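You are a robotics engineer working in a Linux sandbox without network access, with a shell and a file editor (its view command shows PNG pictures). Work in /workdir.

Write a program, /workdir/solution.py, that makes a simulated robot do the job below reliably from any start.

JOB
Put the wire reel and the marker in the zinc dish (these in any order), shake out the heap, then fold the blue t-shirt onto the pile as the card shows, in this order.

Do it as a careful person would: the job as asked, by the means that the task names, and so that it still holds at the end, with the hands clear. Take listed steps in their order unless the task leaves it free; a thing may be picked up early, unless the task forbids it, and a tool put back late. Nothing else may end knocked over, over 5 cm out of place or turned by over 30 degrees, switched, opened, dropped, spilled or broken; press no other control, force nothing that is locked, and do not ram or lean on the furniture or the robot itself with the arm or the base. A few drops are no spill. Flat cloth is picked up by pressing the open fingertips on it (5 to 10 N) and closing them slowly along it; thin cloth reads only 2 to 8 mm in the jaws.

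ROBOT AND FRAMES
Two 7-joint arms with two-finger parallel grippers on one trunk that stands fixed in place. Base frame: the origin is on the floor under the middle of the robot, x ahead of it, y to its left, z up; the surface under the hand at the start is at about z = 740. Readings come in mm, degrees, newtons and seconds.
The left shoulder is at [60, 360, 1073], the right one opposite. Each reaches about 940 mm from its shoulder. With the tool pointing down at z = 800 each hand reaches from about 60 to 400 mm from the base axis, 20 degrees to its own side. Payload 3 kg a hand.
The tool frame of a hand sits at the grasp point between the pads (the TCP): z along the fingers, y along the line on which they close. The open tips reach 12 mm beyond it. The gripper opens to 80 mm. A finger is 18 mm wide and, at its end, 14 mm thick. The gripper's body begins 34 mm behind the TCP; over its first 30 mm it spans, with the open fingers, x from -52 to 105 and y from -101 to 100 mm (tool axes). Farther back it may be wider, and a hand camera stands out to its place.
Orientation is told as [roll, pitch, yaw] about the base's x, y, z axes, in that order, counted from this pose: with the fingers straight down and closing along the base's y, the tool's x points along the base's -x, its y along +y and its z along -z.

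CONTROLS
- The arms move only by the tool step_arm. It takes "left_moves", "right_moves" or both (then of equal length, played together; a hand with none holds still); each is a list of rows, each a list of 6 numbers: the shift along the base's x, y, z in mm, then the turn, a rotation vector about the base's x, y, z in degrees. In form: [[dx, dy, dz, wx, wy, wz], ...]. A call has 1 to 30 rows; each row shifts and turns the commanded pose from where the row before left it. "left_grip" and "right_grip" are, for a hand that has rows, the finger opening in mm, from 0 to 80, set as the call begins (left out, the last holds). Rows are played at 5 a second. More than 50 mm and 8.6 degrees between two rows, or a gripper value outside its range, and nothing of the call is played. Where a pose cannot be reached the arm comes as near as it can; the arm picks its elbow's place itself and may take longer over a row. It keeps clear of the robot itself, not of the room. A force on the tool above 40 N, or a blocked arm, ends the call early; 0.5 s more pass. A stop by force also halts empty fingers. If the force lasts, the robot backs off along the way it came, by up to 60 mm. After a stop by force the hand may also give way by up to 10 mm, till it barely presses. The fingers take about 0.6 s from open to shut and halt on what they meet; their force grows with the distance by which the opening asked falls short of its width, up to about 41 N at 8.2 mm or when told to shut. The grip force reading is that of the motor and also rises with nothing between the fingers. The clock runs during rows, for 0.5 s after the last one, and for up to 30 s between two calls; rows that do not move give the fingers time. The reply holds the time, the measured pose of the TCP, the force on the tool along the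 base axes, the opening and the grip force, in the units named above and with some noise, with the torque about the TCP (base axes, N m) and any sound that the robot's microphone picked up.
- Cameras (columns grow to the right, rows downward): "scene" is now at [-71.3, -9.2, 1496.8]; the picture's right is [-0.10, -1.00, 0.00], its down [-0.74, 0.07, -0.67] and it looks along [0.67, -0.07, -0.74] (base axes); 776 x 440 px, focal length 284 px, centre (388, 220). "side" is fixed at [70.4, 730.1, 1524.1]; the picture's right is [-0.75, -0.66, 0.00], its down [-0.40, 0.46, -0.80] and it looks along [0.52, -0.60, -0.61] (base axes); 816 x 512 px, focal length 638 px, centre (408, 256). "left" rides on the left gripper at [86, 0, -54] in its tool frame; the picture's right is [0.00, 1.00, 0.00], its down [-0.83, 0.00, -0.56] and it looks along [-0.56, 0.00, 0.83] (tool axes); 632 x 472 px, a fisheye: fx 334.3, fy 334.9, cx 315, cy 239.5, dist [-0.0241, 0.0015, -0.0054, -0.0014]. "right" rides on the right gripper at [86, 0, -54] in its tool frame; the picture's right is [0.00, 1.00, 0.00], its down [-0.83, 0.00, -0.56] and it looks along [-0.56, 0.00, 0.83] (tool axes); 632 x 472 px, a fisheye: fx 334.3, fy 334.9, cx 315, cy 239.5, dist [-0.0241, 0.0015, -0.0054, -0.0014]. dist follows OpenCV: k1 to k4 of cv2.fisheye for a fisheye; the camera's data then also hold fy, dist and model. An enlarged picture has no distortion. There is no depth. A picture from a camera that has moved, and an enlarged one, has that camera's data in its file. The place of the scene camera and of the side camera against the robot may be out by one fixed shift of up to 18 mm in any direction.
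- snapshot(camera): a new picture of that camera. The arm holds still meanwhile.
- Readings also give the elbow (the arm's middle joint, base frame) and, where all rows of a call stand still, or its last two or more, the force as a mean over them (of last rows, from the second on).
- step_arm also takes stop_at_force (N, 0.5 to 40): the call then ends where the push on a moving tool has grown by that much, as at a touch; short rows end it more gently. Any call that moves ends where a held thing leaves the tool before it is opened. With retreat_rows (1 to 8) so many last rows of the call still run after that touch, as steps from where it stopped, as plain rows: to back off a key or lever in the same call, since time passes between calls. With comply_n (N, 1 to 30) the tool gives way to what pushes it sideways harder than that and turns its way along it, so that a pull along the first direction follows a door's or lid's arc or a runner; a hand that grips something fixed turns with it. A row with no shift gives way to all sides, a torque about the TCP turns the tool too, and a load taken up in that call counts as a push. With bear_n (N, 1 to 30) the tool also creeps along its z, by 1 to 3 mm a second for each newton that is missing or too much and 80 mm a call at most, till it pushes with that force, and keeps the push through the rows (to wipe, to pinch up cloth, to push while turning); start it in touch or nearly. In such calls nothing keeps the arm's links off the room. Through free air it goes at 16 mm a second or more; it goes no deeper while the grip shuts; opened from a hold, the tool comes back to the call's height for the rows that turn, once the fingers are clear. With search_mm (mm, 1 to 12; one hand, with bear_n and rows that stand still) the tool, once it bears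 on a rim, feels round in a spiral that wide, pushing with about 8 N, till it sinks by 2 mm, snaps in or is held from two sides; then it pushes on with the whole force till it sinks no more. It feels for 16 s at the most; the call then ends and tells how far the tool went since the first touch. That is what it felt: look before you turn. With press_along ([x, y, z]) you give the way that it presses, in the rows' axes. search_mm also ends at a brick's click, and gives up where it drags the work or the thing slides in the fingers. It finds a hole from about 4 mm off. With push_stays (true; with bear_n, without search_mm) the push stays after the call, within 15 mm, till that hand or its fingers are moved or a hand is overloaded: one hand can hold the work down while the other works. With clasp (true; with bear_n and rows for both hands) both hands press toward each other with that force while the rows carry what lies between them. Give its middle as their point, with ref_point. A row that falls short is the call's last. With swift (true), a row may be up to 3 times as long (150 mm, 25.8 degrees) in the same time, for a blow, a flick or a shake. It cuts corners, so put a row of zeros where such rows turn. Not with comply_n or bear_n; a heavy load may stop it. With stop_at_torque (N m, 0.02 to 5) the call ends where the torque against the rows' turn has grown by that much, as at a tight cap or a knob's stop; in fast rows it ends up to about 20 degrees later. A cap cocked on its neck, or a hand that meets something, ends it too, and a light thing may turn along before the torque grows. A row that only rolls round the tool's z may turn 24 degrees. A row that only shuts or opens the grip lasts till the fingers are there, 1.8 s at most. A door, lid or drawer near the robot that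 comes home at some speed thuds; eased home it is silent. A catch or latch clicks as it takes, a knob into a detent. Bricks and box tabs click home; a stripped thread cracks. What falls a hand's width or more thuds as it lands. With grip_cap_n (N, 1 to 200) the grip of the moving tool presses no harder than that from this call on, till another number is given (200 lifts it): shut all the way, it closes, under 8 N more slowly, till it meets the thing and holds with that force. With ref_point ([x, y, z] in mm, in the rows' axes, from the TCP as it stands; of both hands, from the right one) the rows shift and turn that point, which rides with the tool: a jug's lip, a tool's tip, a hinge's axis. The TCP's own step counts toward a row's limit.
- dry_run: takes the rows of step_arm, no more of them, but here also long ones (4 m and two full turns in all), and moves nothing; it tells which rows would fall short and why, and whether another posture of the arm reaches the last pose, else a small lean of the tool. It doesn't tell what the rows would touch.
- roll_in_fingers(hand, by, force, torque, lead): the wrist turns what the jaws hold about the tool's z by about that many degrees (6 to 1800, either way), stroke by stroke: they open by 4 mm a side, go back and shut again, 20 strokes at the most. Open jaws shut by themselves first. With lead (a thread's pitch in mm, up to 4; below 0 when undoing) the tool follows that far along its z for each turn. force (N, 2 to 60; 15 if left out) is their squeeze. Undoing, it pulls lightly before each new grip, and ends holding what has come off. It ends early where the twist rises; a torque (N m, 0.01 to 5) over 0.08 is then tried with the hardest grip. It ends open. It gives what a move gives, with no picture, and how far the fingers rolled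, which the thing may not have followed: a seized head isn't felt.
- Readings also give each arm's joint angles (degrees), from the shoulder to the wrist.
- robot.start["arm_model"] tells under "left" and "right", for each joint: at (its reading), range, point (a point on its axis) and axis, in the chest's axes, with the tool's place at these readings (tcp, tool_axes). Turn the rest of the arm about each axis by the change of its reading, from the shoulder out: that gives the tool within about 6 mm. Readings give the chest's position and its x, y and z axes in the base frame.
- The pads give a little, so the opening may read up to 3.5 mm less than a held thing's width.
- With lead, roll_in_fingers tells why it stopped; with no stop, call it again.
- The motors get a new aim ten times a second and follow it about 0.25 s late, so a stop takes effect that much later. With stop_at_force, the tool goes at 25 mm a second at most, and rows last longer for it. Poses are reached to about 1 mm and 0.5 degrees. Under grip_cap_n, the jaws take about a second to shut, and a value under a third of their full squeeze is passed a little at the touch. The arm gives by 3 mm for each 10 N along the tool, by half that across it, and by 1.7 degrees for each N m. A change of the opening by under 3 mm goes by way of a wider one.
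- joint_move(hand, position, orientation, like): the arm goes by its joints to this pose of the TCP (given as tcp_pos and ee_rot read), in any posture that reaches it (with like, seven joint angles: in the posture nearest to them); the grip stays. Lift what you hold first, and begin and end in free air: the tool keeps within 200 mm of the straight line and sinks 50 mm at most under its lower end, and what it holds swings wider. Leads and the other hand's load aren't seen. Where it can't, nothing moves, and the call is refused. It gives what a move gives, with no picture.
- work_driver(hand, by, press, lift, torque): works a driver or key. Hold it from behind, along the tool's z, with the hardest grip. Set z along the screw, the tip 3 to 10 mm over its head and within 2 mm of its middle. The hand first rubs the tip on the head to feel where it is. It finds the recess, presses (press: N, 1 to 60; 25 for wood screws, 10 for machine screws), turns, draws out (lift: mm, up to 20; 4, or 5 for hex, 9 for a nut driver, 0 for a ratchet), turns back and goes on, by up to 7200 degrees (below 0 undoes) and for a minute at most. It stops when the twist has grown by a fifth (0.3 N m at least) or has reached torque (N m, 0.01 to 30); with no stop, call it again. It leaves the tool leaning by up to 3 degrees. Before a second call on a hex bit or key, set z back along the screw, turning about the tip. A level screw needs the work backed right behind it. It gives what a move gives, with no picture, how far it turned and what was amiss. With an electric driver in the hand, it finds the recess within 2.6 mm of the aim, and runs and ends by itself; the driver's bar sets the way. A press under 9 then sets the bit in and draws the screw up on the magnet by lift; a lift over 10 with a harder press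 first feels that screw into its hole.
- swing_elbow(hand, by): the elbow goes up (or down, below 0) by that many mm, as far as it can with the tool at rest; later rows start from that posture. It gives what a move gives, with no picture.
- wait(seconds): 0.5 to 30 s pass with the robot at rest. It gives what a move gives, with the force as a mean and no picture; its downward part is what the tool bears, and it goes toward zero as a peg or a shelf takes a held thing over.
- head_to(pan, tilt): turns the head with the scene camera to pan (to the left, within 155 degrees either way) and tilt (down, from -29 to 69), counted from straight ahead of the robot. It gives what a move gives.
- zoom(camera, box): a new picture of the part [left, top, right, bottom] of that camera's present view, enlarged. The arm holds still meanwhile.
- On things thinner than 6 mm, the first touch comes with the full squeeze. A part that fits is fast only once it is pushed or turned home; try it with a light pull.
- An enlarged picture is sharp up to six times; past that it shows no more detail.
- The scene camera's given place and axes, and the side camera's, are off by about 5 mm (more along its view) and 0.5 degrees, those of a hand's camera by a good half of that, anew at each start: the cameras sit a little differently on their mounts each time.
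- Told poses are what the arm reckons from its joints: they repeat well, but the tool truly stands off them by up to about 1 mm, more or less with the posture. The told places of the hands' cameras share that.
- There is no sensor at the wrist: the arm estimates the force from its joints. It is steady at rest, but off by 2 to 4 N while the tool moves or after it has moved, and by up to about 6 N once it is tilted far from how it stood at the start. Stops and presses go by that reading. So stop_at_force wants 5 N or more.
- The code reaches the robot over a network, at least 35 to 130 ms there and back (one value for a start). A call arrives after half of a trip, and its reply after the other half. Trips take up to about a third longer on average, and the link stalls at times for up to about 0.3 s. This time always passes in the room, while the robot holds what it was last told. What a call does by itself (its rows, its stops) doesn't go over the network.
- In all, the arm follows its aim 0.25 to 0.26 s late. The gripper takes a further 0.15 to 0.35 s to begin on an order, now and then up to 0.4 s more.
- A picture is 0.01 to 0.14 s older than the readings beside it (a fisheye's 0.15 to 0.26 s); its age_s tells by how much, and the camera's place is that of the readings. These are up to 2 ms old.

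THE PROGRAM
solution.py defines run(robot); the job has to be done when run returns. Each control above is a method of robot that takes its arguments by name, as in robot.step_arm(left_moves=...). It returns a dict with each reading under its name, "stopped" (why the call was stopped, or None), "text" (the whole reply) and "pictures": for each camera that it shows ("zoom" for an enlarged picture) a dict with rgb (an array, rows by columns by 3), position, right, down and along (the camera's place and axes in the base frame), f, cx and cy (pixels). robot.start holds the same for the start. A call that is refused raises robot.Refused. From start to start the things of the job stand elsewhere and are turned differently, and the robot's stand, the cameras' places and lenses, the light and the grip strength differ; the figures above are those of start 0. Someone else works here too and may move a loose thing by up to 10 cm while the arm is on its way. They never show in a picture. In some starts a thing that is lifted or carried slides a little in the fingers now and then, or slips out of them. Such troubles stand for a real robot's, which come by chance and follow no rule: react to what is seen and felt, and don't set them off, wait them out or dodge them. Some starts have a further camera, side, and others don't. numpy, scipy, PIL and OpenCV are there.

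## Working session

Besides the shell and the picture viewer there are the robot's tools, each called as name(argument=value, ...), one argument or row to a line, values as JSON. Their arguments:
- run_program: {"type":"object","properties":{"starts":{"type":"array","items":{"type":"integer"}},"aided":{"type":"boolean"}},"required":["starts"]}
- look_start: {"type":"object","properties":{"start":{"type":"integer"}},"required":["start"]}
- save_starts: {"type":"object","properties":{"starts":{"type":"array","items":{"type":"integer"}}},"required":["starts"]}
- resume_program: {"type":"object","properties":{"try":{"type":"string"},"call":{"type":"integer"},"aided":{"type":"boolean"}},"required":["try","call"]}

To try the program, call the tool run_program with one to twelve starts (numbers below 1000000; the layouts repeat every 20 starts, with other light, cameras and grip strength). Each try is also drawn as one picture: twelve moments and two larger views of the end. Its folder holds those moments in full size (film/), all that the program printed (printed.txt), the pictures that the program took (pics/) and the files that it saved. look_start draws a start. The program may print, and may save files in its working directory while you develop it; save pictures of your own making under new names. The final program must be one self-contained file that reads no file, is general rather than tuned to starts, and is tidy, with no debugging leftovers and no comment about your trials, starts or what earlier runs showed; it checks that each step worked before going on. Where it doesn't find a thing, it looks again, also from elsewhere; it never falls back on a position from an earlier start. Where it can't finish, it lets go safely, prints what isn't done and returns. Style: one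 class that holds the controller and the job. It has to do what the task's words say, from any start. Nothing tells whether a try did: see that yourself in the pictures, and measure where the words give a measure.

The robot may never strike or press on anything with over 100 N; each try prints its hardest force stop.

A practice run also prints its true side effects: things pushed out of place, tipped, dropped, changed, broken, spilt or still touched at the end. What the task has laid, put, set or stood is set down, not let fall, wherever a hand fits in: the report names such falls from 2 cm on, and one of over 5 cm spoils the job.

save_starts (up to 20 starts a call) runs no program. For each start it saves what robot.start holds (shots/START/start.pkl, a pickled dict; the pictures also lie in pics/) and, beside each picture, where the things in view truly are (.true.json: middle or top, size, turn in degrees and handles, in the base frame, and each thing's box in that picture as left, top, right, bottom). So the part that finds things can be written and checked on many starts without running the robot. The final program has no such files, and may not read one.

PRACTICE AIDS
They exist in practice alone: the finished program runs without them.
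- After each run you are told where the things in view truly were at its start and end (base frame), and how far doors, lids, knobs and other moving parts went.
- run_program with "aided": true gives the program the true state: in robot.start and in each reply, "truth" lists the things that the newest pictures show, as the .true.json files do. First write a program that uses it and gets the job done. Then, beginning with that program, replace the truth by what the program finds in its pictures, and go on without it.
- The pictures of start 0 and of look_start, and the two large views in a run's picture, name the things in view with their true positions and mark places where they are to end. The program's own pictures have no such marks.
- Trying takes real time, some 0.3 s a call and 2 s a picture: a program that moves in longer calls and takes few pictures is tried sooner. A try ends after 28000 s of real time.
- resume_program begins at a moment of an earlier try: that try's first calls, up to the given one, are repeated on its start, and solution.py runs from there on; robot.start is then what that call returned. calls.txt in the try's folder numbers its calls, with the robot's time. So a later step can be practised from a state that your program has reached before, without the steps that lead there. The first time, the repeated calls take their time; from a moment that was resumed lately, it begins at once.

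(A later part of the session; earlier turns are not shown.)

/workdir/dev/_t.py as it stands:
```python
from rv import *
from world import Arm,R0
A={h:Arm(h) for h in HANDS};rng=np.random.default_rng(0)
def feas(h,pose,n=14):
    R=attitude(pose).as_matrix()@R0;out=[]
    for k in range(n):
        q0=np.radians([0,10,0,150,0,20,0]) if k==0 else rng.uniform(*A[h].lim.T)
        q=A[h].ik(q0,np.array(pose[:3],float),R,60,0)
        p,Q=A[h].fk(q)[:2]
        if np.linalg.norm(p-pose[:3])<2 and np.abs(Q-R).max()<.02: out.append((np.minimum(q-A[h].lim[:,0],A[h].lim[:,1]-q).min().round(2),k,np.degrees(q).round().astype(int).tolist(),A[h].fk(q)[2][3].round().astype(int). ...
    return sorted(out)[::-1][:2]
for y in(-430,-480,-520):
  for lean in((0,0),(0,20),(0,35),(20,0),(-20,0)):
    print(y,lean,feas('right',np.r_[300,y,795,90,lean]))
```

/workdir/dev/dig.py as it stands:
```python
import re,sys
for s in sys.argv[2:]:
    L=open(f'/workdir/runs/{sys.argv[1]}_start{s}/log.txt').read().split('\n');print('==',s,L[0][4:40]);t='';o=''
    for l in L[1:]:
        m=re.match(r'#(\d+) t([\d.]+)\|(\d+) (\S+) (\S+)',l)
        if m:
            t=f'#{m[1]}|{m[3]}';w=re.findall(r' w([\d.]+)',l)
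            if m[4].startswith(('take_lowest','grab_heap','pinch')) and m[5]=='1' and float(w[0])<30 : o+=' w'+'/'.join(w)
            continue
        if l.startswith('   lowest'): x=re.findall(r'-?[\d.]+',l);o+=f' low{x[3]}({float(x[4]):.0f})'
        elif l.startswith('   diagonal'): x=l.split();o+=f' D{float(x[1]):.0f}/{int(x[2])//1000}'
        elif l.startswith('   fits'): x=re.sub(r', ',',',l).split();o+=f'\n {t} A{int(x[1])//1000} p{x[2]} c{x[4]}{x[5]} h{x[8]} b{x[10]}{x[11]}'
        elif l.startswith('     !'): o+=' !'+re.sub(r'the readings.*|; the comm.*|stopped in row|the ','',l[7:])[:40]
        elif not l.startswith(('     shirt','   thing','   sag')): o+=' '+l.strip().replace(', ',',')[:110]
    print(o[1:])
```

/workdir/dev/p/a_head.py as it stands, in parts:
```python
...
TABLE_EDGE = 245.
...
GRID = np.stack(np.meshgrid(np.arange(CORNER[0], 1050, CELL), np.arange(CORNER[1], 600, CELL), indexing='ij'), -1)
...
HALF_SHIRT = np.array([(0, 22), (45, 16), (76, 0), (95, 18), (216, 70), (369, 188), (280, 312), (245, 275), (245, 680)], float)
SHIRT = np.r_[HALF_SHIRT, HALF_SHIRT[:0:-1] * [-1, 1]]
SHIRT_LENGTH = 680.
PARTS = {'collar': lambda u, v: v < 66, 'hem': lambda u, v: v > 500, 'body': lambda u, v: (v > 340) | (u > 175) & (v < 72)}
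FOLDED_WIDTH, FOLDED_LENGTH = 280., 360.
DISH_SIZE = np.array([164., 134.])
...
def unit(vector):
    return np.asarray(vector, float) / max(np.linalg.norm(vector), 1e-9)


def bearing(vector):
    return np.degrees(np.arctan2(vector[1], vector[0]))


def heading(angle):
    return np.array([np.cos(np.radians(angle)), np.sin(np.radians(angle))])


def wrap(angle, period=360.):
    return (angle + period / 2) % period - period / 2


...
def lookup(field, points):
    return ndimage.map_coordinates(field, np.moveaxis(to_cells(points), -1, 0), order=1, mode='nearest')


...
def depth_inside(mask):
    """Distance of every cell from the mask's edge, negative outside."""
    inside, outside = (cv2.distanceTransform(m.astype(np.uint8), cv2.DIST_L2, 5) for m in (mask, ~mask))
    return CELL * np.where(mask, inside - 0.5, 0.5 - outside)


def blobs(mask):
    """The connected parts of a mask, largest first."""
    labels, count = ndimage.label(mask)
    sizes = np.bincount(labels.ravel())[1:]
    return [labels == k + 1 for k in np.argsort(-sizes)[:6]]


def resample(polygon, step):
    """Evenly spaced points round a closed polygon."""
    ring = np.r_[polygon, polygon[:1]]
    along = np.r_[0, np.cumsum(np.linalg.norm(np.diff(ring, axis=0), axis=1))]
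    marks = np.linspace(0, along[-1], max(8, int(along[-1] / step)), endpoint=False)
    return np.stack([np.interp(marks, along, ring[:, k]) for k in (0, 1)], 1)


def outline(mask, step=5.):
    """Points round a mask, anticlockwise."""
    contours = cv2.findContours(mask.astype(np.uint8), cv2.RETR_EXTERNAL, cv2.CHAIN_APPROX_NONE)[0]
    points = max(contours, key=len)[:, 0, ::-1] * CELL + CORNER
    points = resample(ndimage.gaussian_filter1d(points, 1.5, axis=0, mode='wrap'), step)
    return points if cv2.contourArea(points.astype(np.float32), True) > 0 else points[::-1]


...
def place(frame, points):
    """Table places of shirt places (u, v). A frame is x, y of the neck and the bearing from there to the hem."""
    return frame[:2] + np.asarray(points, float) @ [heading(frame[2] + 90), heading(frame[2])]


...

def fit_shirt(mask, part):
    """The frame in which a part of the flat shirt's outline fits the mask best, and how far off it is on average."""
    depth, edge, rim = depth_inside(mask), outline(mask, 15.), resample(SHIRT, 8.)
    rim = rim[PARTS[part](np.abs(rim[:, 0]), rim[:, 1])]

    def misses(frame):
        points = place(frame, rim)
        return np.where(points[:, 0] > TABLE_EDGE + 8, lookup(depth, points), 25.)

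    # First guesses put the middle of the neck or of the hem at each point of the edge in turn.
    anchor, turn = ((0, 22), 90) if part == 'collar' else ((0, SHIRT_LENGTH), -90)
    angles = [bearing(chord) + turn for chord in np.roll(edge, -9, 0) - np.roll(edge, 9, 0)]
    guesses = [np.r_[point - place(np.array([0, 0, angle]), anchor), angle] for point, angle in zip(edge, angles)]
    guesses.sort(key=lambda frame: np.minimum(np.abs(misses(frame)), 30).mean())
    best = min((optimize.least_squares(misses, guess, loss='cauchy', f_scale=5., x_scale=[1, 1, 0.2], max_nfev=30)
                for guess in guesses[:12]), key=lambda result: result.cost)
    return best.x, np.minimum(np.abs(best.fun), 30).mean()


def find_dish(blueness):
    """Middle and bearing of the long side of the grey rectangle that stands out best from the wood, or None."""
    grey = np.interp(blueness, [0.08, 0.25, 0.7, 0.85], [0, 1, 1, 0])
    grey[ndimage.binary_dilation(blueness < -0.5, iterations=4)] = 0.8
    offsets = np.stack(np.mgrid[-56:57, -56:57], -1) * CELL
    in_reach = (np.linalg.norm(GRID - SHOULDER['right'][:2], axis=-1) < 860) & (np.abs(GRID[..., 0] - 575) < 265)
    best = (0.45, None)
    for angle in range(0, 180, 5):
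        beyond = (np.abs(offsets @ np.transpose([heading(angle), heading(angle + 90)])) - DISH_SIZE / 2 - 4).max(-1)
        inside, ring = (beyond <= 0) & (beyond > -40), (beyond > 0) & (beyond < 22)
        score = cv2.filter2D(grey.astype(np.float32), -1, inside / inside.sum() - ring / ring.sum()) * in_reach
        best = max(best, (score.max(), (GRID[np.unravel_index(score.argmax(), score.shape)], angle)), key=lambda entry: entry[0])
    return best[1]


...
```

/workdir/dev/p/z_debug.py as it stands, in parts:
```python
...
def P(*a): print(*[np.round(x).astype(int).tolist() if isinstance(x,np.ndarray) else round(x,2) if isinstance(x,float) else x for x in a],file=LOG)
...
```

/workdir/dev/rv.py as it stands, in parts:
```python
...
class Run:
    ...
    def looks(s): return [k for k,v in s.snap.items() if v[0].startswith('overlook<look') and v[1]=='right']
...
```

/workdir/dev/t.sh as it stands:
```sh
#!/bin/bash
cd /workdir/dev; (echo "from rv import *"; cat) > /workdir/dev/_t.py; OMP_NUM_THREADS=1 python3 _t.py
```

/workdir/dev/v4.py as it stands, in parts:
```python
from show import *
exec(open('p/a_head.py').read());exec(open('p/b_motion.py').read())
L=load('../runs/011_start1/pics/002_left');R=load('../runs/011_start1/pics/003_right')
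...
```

```bash
cd /workdir/dev; python3 dig.py 018 8 18 15 10 | cut -c1-420; ./t.sh <<'E'
ims=[]
for st in (8,18,15,10):
    r=Run(18,st);L=r.looks();print(st,L)
    for k in L[-6:]: ims.append(r.img(k,x=(200,980),y=(-480,420),scale=.8))
out(ims,6)
E
```

```text
== 8 right [(200, 25)] 0 [{'left': 230, '
! 8 (right hand): force on tool changed b ! 8 (right hand): force on tool changed b
 #39|83 A35 p0 c[543,-251,97]14.0 h22.7 b[-560,-2,8]25.0 w6.7 low1220(0) w4.8 low972(1) w4.2 D642/118 low939(1) w6.4 D676/130 low973(1) w3.5 D649/134
 #110|1980 A145 p0 c[562,116,207]6.0 h10.5 b[44,298,-48]14.5 w0.0 w0.0 w4.9 ! 4 (left hand): force on tool passed its FAILED the shirt slipped out or the hand met something ! 2 (right hand): force on tool passed it
 #131|2197 A83 p0 c[524,52,191]5.4 h13.5 b[-128,-194,23]17.0 w0.0 w0.0 w6.2 low1099(0) w3.2 low908(0) w2.1 D712/191
 #178|3028 A131 p77 c[554,-63,195]2.7 h15.2 b[9,-429,47]17.2 w2.5/2.1 shoulders 200 25 -15 283734 601
 #193|3291 A296 p0 c[393,243,-78]8.4 h9.3 b[229,-9,0]11.1 w0.0 w0.0 w3.6 low1252(0) w5.5 low1088(1) w5.7 low1045(1) w4.2 TIMEOUT 
== 18 left [(200, 25)] 90 [{'left': 640}, 
! 8 (right hand): force on tool changed b ! 8 (right hand): force on tool changed b
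 #39|89 A41 p0 c[502,-46,-86]12.3 h16.9 b[-840,-915,-392]25.0 w5.2 low1270(0) w0.0 low1269(0) w1.6 FAILED the shirt slipped out or the hand met something
 #65|1114 A64 p0 c[469,-77,19]7.4 h13.3 b[-33,-107,0]18.4 w0.0 w6.4 low1010(0) w3.8 D603/161
 #93|1805 A183 p729 c[556,-128,140]1.4 h10.3 b[324,-381,82]15.2 w3.2/3.2 shoulders 200 25 40 274410 537
 #108|2132 A286 p0 c[872,-56,171]10.1 h7.6 b[174,35,-1]11.1 w1.7/2.9
 #122|2456 A281 p763 c[862,-65,176]5.9 h10.6 b[936,-18,-179]10.3 w0.0/0.0
 #130|2498 A280 p762 c[857,-64,176]5.8 h10.5 b[155,-7,-2]12.5 w0.0 w0.0 w4.4 low1253(1) w3.1 low899(1) w2.5 D715/144 low917(2) w2.7 D696/93 low898(0) w2.5 D713/195
 #213|3982 A207 p204 c[634,-225,138]1.4 h12.3 b[1011,-53,-179]14.7 w2.2/3.1 shoulders 200 25 42 261018 507 TIMEOUT 
== 15 left [(215, 0)] 90 [{'left': 230, 'r
! 8 (right hand): force on tool changed b ! 8 (right hand): force on tool changed b
 #39|88 A33 p0 c[531,-153,95]14.2 h21.2 b[311,517,-84]21.0 w7.2 low1215(1) w2.9 low896(0) w2.5 D716/84 low912(0) w2.2 D706/214
 #94|1610 A221 p544 c[656,-226,139]2.0 h12.5 b[114,221,-37]17.5 w3.5/3.0 shoulders 215 0 41 279333 487
 #109|1979 A292 p0 c[256,-148,9]8.0 h8.2 b[193,19,-1]11.5 w0.0 w0.0 w4.3 low1238(0) w2.5 low905(1) w3.1 D709/177
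 #157|2719 A172 p0 c[546,-241,135]1.9 h9.5 b[986,-121,-186]12.6 w3.3/2.1 shoulders 215 0 45 250425 211
 #172|3139 A250 p0 c[290,118,2]8.7 h4.8 b[172,90,-8]9.8 w0.0/0.0
 #180|3231 A250 p0 c[290,116,2]8.7 h4.8 b[172,91,-8]9.8 w0.0/0.0
 #188|3294 A249 p0 c[290,109,3]8.7 h4.5 b[171,92,-9]9.8 w0.0/0.0
 #196|3319 A249 p0 c[289,113,2]8.6 h4.8 b[171,91,-8]10.1 w0.0/0.0 FAILED the shirt does not lie flat 
== 10 right [(250, 0)] 0 [{'left': 640}, {
! 8 (right hand): force on tool changed b ! 8 (right hand): force on tool changed b
 #39|88 A40 p0 c[505,56,-83]12.2 h25.0 b[-700,-1226,-387]25.0 w5.2 low1279(0) w2.6 low927(11) w3.7 D688/193
 #76|1236 A222 p470 c[650,218,223]1.6 h12.5 b[103,-222,37]17.5 w2.2/5.9 shoulders 250 0 -43 293256 479
 #90|1663 A281 p0 c[315,134,-5]9.6 h5.9 b[214,-3,-1]9.0 FLAT [214,-3,-1] fold [[208,640],[66,640]] w0.0 fold [[-228,640],[-46,640]] w0.0 fold [[294,200],[-20,200]] w3.0 fold [[-298,190],[24,190]] w3.3 widths left [0,0,84,98,102,104,106,110,114,114,114,116,134,168,196,164] widths right [0,0,106,124,128,130,132,134,126,146,176,200,216,232,240,132] w0.0 w0.0 w0.0/0.0 packet 651.06 [-241,115] [194,663] pile [463,-580] [3
8 [39, 110, 115, 120, 131, 136, 141, 178, 193, 198, 203]
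18 [39, 65, 70, 93, 108, 122, 130, 135, 140, 213]
15 [39, 94, 109, 114, 119, 157, 172, 180, 188, 196]
10 [39, 76, 90, 98, 106, 115, 124, 137, 145, 165]
```

View /workdir/dev/out/a.png

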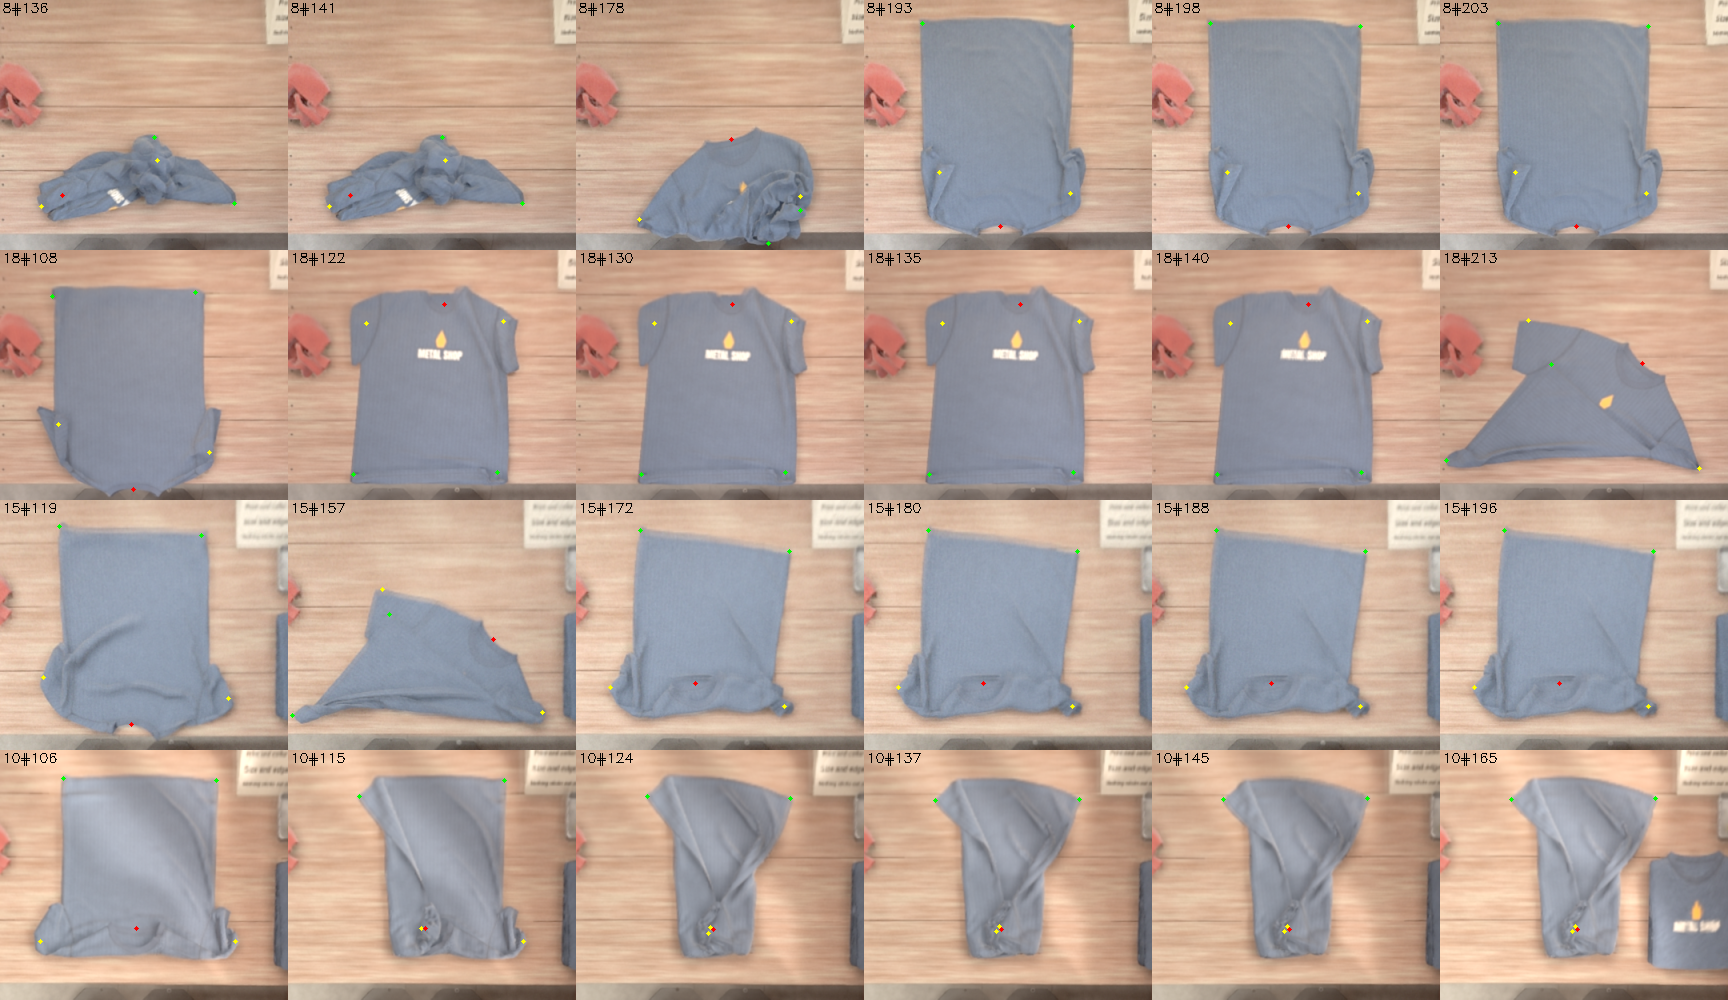

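```bash
cd /workdir/dev; ./t.sh <<'E'
ims=[]
for st,k in ((8,110),(4,109),(4,192),(7,109),(7,156),(3,159),(0,169),(2,201),(10,76),(5,73),(18,93),(15,157),(17,94),(1,231),(8,178),(1,145),(18,213),(15,94)):
    r=Run(18,st);k=min(r.looks(),key=lambda q:abs(q-k));ims.append(r.img(k,x=(200,900),y=(-520,480),scale=.72))
out(ims,6)
E
grep -h -A3 'pinch' /workdir/runs/018_start10/log.txt | cut -c1-210 | sed -n 8,40p
```

```text
#91 t147.4|1673 pinch<turn_over 8  l:856,198,768 F-1,1,-1 w36.3 r[16,-3,-91] q[6,67,8,63,-11,35,-74]
#92 t148.4|1686 pinch<turn_over 2  l:858,197,763 F-1,0,0 w36.3 r[16,-3,-91] q[6,68,8,62,-11,35,-74]
#93 t150.7|1713 pinch<turn_over 1  l:860,197,758 F0,0,6 w0.0 r[16,-3,-91] q[6,69,8,60,-11,36,-74]
#94 t152.8|1737 let_go<turn_over 1  l:862,198,763 F-1,2,8 w39.2 r[16,-3,-91] q[6,69,8,59,-11,36,-74]
#95 t153.9|1747 let_go<turn_over 1  l:860,197,845 F-2,0,-2 w40.0 r[14,-3,-91] q[6,60,9,64,-11,43,-75]
#96 t156.4|1750 rest<overlook 8  l:330,210,1399 F0,1,1 w79.9 r[0,0,0] q[4,-34,13,100,8,113,18] r:330,-210,1400 F0,0,1 w79.9 r[0,0,0] q[-17,-38,23,100,16,116,8]
--
#99 t159.2|1762 pinch<turn_over 8  r:852,-238,766 F0,-1,1 w35.5 r[-14,-2,90] q[-4,67,19,65,-27,38,-68]
#100 t160.3|1772 pinch<turn_over 2  r:852,-237,762 F-2,0,2 w35.5 r[-14,-2,90] q[-4,68,19,64,-27,38,-68]
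#101 t162.3|1794 pinch<turn_over 1  r:855,-237,757 F-1,-2,6 w0.0 r[-14,-2,90] q[-4,69,19,63,-26,38,-69]
#102 t164.0|1813 let_go<turn_over 1  r:856,-237,762 F2,0,6 w39.2 r[-14,-2,90] q[-4,69,19,62,-26,39,-69]
#103 t164.9|1822 let_go<turn_over 1  r:854,-237,841 F0,-1,0 w40.0 r[-12,-2,89] q[-5,60,21,66,-24,46,-69]
#104 t167.3|1826 rest<overlook 8  l:328,211,1400 F-3,1,0 w79.9 r[0,0,0] q[4,-34,13,100,8,114,18] r:329,-209,1404 F-2,0,0 w79.9 r[0,0,0] q[-16,-38,23,99,15,116,9]
--
#107 t169.8|1837 pinch<turn_over 7  l:418,289,761 F-2,0,2 w35.9 r[0,0,-90] q[18,18,-2,159,19,3,-93]
#108 t170.8|1848 pinch<turn_over 2  l:418,289,758 F-2,0,2 w35.9 r[0,0,-90] q[18,19,-2,158,19,3,-93]
#109 t172.7|1872 pinch<turn_over 1  l:418,288,757 F-4,0,7 w3.0 r[0,0,-90] q[17,19,-1,158,19,3,-94]
#110 t174.9|1903 carry<turn_over 8  l:415,-27,762 F-3,6,15 w2.6 r[0,0,-90] q[51,30,-3,130,4,19,-45]
#111 t177.8|1939 let_go<turn_over 1  l:414,-29,766 F-3,1,0 w29.6 r[0,0,-90] q[51,30,-3,130,3,20,-45]
#112 t178.6|1949 let_go<turn_over 1  l:414,-25,848 F-3,1,-1 w29.6 r[0,0,-90] q[51,18,-3,133,2,29,-44]
--
#116 t183.3|1972 pinch<turn_over 7  r:401,-303,760 F-1,1,0 w35.5 r[0,0,90] q[5,17,1,162,-13,1,-71]
#117 t184.3|1982 pinch<turn_over 2  r:401,-303,756 F-1,-2,3 w35.5 r[0,0,90] q[6,18,0,162,-13,0,-71]
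#118 t186.5|2010 pinch<turn_over 1  r:402,-303,756 F-2,0,8 w3.3 r[0,0,89] q[5,18,1,162,-13,0,-71]
#119 t188.8|2045 carry<turn_over 8  r:405,20,763 F0,-3,18 w3.3 r[0,0,89] q[28,31,17,131,-26,21,-23]
#120 t195.9|2159 let_go<turn_over 1  r:405,21,768 F1,1,2 w30.3 r[0,0,89] q[27,30,18,131,-25,21,-24]
#121 t196.9|2174 let_go<turn_over 1  r:404,18,848 F-1,0,-1 w30.3 r[0,0,89] q[20,18,26,135,-16,30,-30]
--
#125 t201.7|2195 pinch<turn_over 8  l:826,174,766 F-3,3,0 w35.5 r[10,-2,-91] q[21,64,-10,66,14,41,-84]
#126 t202.7|2205 pinch<turn_over 2  l:827,175,759 F-2,3,1 w35.5 r[10,-2,-91] q[20,65,-10,66,14,40,-84]
#127 t204.6|2228 pinch<turn_over 1  l:829,174,756 F-4,3,6 w0.0 r[10,-2,-91] q[20,66,-10,64,14,41,-84]
#128 t206.6|2251 let_go<turn_over 1  l:830,174,760 F-2,2,4 w39.6 r[10,-2,-91] q[20,66,-10,64,14,41,-83]
#129 t207.6|2264 let_go<turn_over 1  l:828,174,842 F-2,1,2 w40.0 r[8,-2,-91] q[21,57,-11,67,12,48,-82]
```

View /workdir/dev/out/a.png

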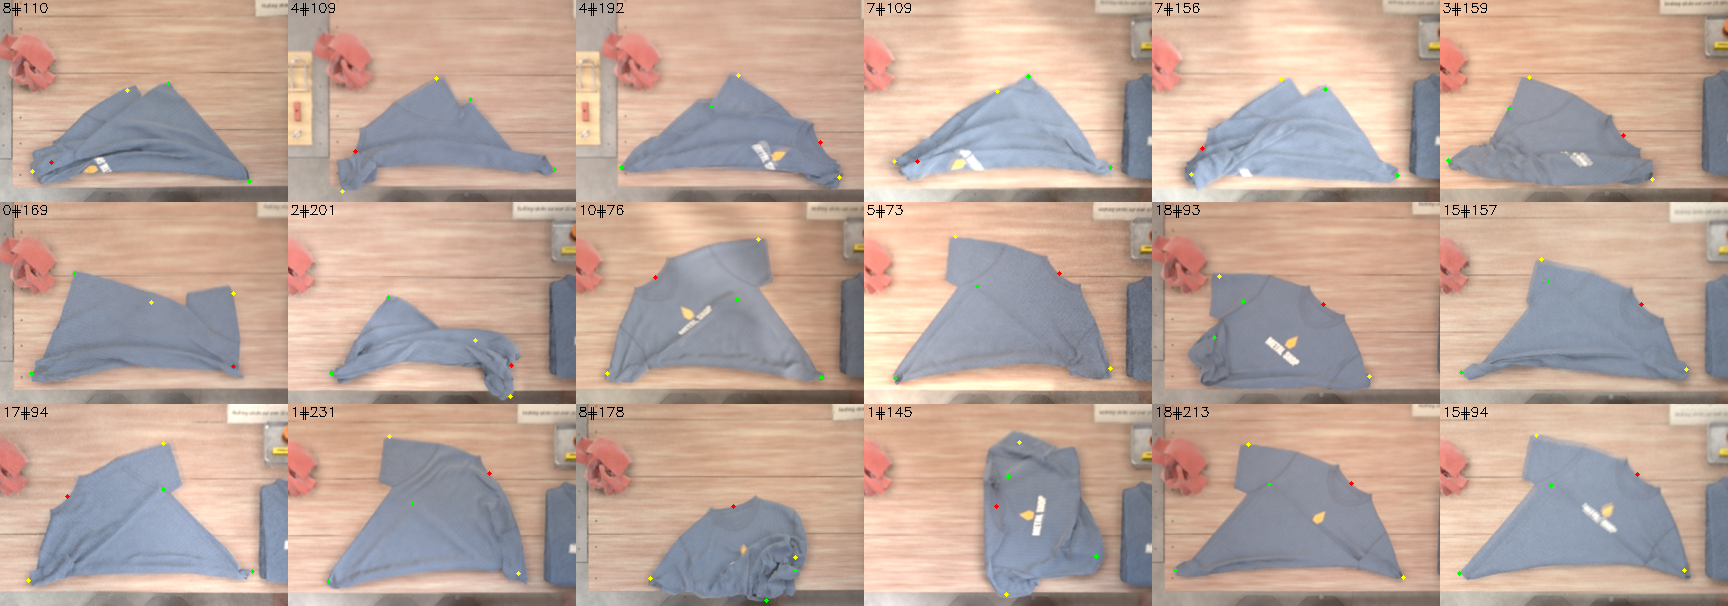

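```bash
cd /workdir/dev; grep -E '^#(10[89]|11[0-9]|12[0-9]) |^     !' /workdir/runs/018_start8/log.txt | cut -c1-230 | sed -n 3,30p | grep -v snapshot; echo; grep -h 'lay<' /workdir/runs/018_start18/log.txt | cut -c1-220 | head -8; python3 - <<'E'
import re,glob,numpy as np
# postures with large q3 over run 018
for f in sorted(glob.glob('/workdir/runs/018_start*/log.txt')):
    o=[]
    for l in open(f):
        for h,p,q in re.findall(r' ([lr]):(\S+) F\S+ w\S+ r\S+ q\[(\S+)\]',l):
            q=np.array(q.split(','),float)
            if abs(q[2])>75: o.append((l.split()[0],l.split()[2][:14],h,p,int(q[0]),int(q[1]),int(q[2])))
    print(f[18:30],len(o),o[:2])
E
```

```text
#108 t156.8|1977 rest<overlook 7  l:331,203,1399 F0,-1,-1 w79.9 r[0,0,0] q[-18,-38,24,99,17,116,9] r:330,-217,1400 F0,0,1 w79.9 r[0,0,0] q[-24,-41,25,100,18,117,4]
#111 t159.3|1983 grab_heap<open_in_air 6  r:423,-36,850 F1,-1,2 w79.9 r[0,0,0] q[-72,-31,117,136,47,39,10]
#112 t160.8|1984 grab_heap<open_in_air 1  r:423,-35,850 F0,-1,1 w0.0 r[0,0,0] q[-72,-31,117,136,47,39,9]
#113 t163.2|1986 rest<overlook 6  l:330,203,1400 F0,-1,-1 w79.9 r[0,0,0] q[-18,-38,24,99,16,116,9] r:330,-217,1400 F-1,-2,1 w79.9 r[0,0,0] q[-22,-40,24,100,18,116,5]
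#116 t165.6|1992 grab_heap<open_in_air 6  r:435,-40,806 F-1,0,0 w79.9 r[0,0,0] q[-81,-37,127,134,54,36,4]
#117 t167.1|1993 grab_heap<open_in_air 1  r:435,-40,805 F-2,-1,1 w0.0 r[0,0,0] q[-81,-37,127,134,55,36,3]
#118 t169.5|1995 rest<overlook 6  l:330,203,1400 F0,0,1 w79.9 r[0,0,0] q[-18,-38,24,99,16,116,9] r:330,-216,1400 F0,-1,1 w79.9 r[0,0,0] q[-25,-41,25,99,18,117,3]
#121 t172.0|2006 pinch<grab_heap 6  r:438,-41,761 F0,-1,1 w70.0 r[0,0,0] q[-83,-46,130,130,67,36,-4]
#122 t172.9|2021 pinch<grab_heap 2  r:438,-40,758 F0,0,2 w70.0 r[0,0,0] q[-83,-46,130,130,67,36,-5]
#123 t176.1|2072 pinch<grab_heap 1  r:438,-40,757 F0,-1,7 w4.9 r[0,0,0] q[-84,-46,131,130,68,37,-5]
#124 t177.3|2125 carry<hang_up 9  l:442,287,1240 F1,0,-2 w79.9 r[-1,1,-39] q[-9,-31,15,122,8,89,-36] r:438,-40,913 F1,1,0 w4.9 r[0,0,0] q[-60,-32,101,135,45,47,10]
     ! stopped in row 4 (left hand): the force on the tool passed its limit at 40 N (the readings are from after the stop); the commanded pose is now the measured one
#125 t178.1|2161 put_down<shake_out 10  r:442,-42,919 F1,-1,-1 w4.9 r[0,0,0] q[-59,-31,99,135,44,48,9]
     ! stopped in row 2 (right hand): the force on the tool passed its limit at 40 N (the readings are from after the stop); the commanded pose is now the measured one
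#126 t179.5|2179 let_go<put_down 1  r:441,-41,919 F2,-1,0 w79.9 r[0,0,0] q[-59,-31,100,135,44,48,9]
#127 t180.2|2187 let_go<put_down 1  r:441,-42,1010 F2,1,0 w79.9 r[0,0,0] q[-45,-32,80,131,37,60,13]
#128 t182.2|2191 rest<overlook 6  l:330,203,1400 F0,-2,0 w79.9 r[0,0,0] q[-16,-38,23,99,16,116,10] r:331,-216,1400 F0,0,2 w79.9 r[0,0,0] q[-28,-42,26,99,19,118,1]
#129 t184.1|2194 repose<rest joint_move  r:330,-217,1400 F1,0,2 w79.9 r[0,0,0] q[11,-34,9,100,5,113,21]

start0/log.t 9 [('#97', 'carry<sweep', 'l', '772,38,1193', -15, 60, 88), ('#98', 'put_down<shake', 'l', '450,123,848', -55, 70, 83)]
start1/log.t 0 []
start10/log. 0 []
start15/log. 0 []
start17/log. 0 []
start18/log. 0 []
start2/log.t 6 [('#136', 'grab_heap<open', 'l', '542,7,850', -97, -40, 131), ('#137', 'grab_heap<open', 'l', '542,7,850', -97, -40, 131)]
start3/log.t 2 [('#160', 'grab_heap<open', 'r', '403,77,851', -64, -49, 114), ('#161', 'grab_heap<open', 'r', '403,77,851', -64, -49, 114)]
start4/log.t 0 []
start5/log.t 0 []
start7/log.t 6 [('#110', 'grab_heap<open', 'r', '440,-56,851', -80, -26, 122), ('#111', 'grab_heap<open', 'r', '440,-56,851', -80, -26, 122)]
start8/log.t 11 [('#111', 'grab_heap<open', 'r', '423,-36,850', -72, -31, 117), ('#112', 'grab_heap<open', 'r', '423,-35,850', -72, -31, 117)]
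```

```bash
cd /workdir/dev; cp -r p p_018; python3 - <<'E'
s=open('p/a_head.py').read()
a=s.index('def fit_shirt');b=s.index('def find_dish')
s=s[:a]+'''def fit_collar(mask):
    """The frame in which the neck and shoulders of a flat shirt fit the mask's outline best, and how far off they are on average."""
    depth, edge, rim = depth_inside(mask), outline(mask, 15.), resample(SHIRT, 8.)
    rim = rim[rim[:, 1] < 66]

    def misses(frame):
        points = place(frame, rim)
        return np.where(points[:, 0] > TABLE_EDGE + 8, lookup(depth, points), 25.)

    # First guesses put the middle of the neck at each point of the edge in turn.
    angles = bearing((np.roll(edge, -9, 0) - np.roll(edge, 9, 0)).T) + 90
    guesses = [np.r_[point - HALF_SHIRT[0, 1] * heading(angle), angle] for point, angle in zip(edge, angles)]
    guesses.sort(key=lambda frame: np.minimum(np.abs(misses(frame)), 30).mean())
    best = min((optimize.least_squares(misses, guess, loss='cauchy', f_scale=5., x_scale=[1, 1, 0.2], max_nfev=30)
                for guess in guesses[:12]), key=lambda result: result.cost)
    return best.x, np.minimum(np.abs(best.fun), 30).mean()


def find_hem(mask):
    """The two corners, in anticlockwise order, between which the outline runs straight for about the shirt's width, or None."""
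    edge = outline(mask)
    bend = wrap(bearing((np.roll(edge, -10, 0) - edge).T) - bearing((edge - np.roll(edge, 10, 0)).T))
    corners = np.flatnonzero((bend == ndimage.maximum_filter1d(bend, 21, mode='wrap')) & (bend > 55))
    fits = []
    for first, second in zip(corners, np.roll(corners, -1)):
        stretch, chord = np.roll(edge, -first, 0)[:(second - first) % len(edge) + 1], edge[second] - edge[first]
        length, crook = np.linalg.norm(chord), np.abs((stretch - edge[first]) @ heading(bearing(chord) + 90)).max()
        P('      edge', edge[first], edge[second], round(length), round(crook), bend[[first, second]]) if 300 < length < 560 else 0
        if 350 < length < 505 and crook < 26 and np.median(stretch[:, 0]) > TABLE_EDGE + 10:
            fits.append((abs(length - 465) + 3 * crook, edge[[first, second]]))
    return min(fits, key=lambda fit: fit[0], default=(0, None))[1]


def inward(mask, point):
    """The direction from a point at the cloth's edge into the cloth."""
    near = mask & (np.linalg.norm(GRID - point, axis=-1) < 70)
    return unit(GRID[near].mean(0) - point) if near.any() else np.zeros(2)


'''+s[b:]
s=s.replace("PARTS = {'collar': lambda u, v: v < 66, 'hem': lambda u, v: v > 500, 'body': lambda u, v: (v > 340) | (u > 175) & (v < 72)}\n","")
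open('p/a_head.py','w').write(s)
E
./t.sh <<'E'
ims=[]
for st,k in ((8,110),(4,109),(4,192),(7,109),(7,156),(3,159),(0,169),(2,201),(10,76),(5,73),(18,93),(15,157),(17,94),(1,231),(8,178),(1,145),(18,213),(15,94),(8,193),(18,108),(15,109),(10,90),(18,122),(15,172)):
    r=Run(18,st);k=min(r.looks(),key=lambda q:abs(q-k));c,b=r.top(k);off={0:-100,8:-100,18:-100,4:-200}.get(st,0)
    m=(b>.7)&(GRID[...,0]>245)&~((GRID[...,1]<-410+off)&(GRID[...,0]<680))&~((GRID[...,0]>830)&(GRID[...,1]<-295+off));m=ndimage.binary_fill_holes(blobs(ndimage.binary_opening(m,iterations=2))[0])
    print(st,k,round(m.sum()*6.25/1000),round(fit_collar(m)[1],1));h=find_hem(m)
    ims.append(r.img(k,x=(200,940),y=(-520,480),scale=.68,pts=[] if h is None else [p+30*inward(m,p) for p in h]))
out(ims,6)
E
```

```text
8 110 146 6.0
      edge [307, 90] [282, -380] 471 9 [55, 112]
      edge [282, -380] [604, -106] 424 14 [112, 68]
      edge [594, 21] [368, 359] 407 16 [66, 56]
4 109 125 5.0
      edge [300, -435] [536, -161] 362 32 [116, 61]
      edge [621, -58] [331, 303] 463 40 [75, 72]
4 192 138 5.8
      edge [252, -429] [634, -61] 530 81 [92, 76]
      edge [634, -61] [317, 315] 491 23 [76, 104]
      edge [317, 315] [318, -175] 490 15 [104, 104]
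7 109 132 6.9
      edge [308, -379] [631, -91] 434 16 [123, 76]
      edge [631, -91] [339, 364] 540 23 [76, 76]
7 156 157 6.3
      edge [298, -372] [595, -123] 387 18 [97, 69]
      edge [619, 1] [294, 362] 486 55 [79, 67]
3 159 151 4.7
      edge [315, -257] [624, 188] 542 63 [78, 77]
      edge [624, 188] [330, 442] 388 58 [77, 113]
0 169 183 10.2
      edge [296, -354] [598, -314] 305 15 [114, 75]
      edge [581, -186] [650, 214] 407 47 [57, 79]
      edge [650, 214] [282, 361] 396 12 [79, 96]
2 201 96 8.3
      edge [366, -323] [567, 125] 491 39 [71, 63]
      edge [567, 125] [301, 324] 333 14 [63, 110]
      edge [301, 324] [250, -220] 547 77 [110, 71]
10 76 223 1.6
      edge [289, -373] [629, -197] 383 54 [116, 65]
5 73 222 1.4
      edge [765, 174] [279, 368] 524 82 [78, 110]
18 93 184 1.4
15 157 173 1.9
      edge [682, 142] [301, 394] 457 61 [74, 125]
17 94 202 1.4
      edge [304, -381] [623, -148] 395 50 [128, 62]
1 231 215 3.1
      edge [283, -349] [707, -182] 455 39 [105, 103]
      edge [707, -182] [770, 137] 325 20 [103, 82]
      edge [637, 154] [273, 339] 408 51 [61, 92]
8 178 130 2.7
      edge [249, -275] [277, 222] 497 311 [83, 84]
      edge [277, 222] [249, -275] 497 27 [84, 83]
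1 145 172 7.1
      edge [249, -102] [739, -248] 511 204 [55, 76]
      edge [733, 40] [249, 17] 484 34 [67, 56]
18 213 208 1.4
      edge [615, 187] [323, 396] 360 53 [60, 117]
15 94 221 2.0
      edge [650, 187] [308, 400] 403 53 [58, 107]
8 193 297 8.4
      edge [496, -262] [891, -220] 397 42 [63, 81]
      edge [891, -220] [903, 233] 454 16 [81, 85]
18 108 285 10.0
      edge [468, -267] [840, -212] 376 44 [88, 77]
      edge [840, -212] [853, 243] 455 10 [77, 88]
      edge [853, 243] [479, 296] 378 50 [88, 116]
15 109 292 8.2
      edge [336, -306] [864, -219] 535 50 [66, 79]
      edge [864, -219] [883, 221] 440 7 [79, 92]
10 90 282 9.6
      edge [472, -294] [889, -247] 419 43 [75, 84]
      edge [889, -247] [891, 210] 457 6 [84, 83]
      edge [891, 210] [353, 300] 546 51 [83, 68]
18 122 282 5.9
      edge [252, -259] [615, -297] 365 33 [78, 62]
      edge [255, 217] [252, -259] 476 7 [87, 78]
15 172 251 8.7
      edge [318, -250] [805, -242] 486 57 [118, 80]
      edge [805, -242] [871, 211] 457 8 [80, 80]
      edge [871, 211] [385, 309] 496 49 [80, 62]
```

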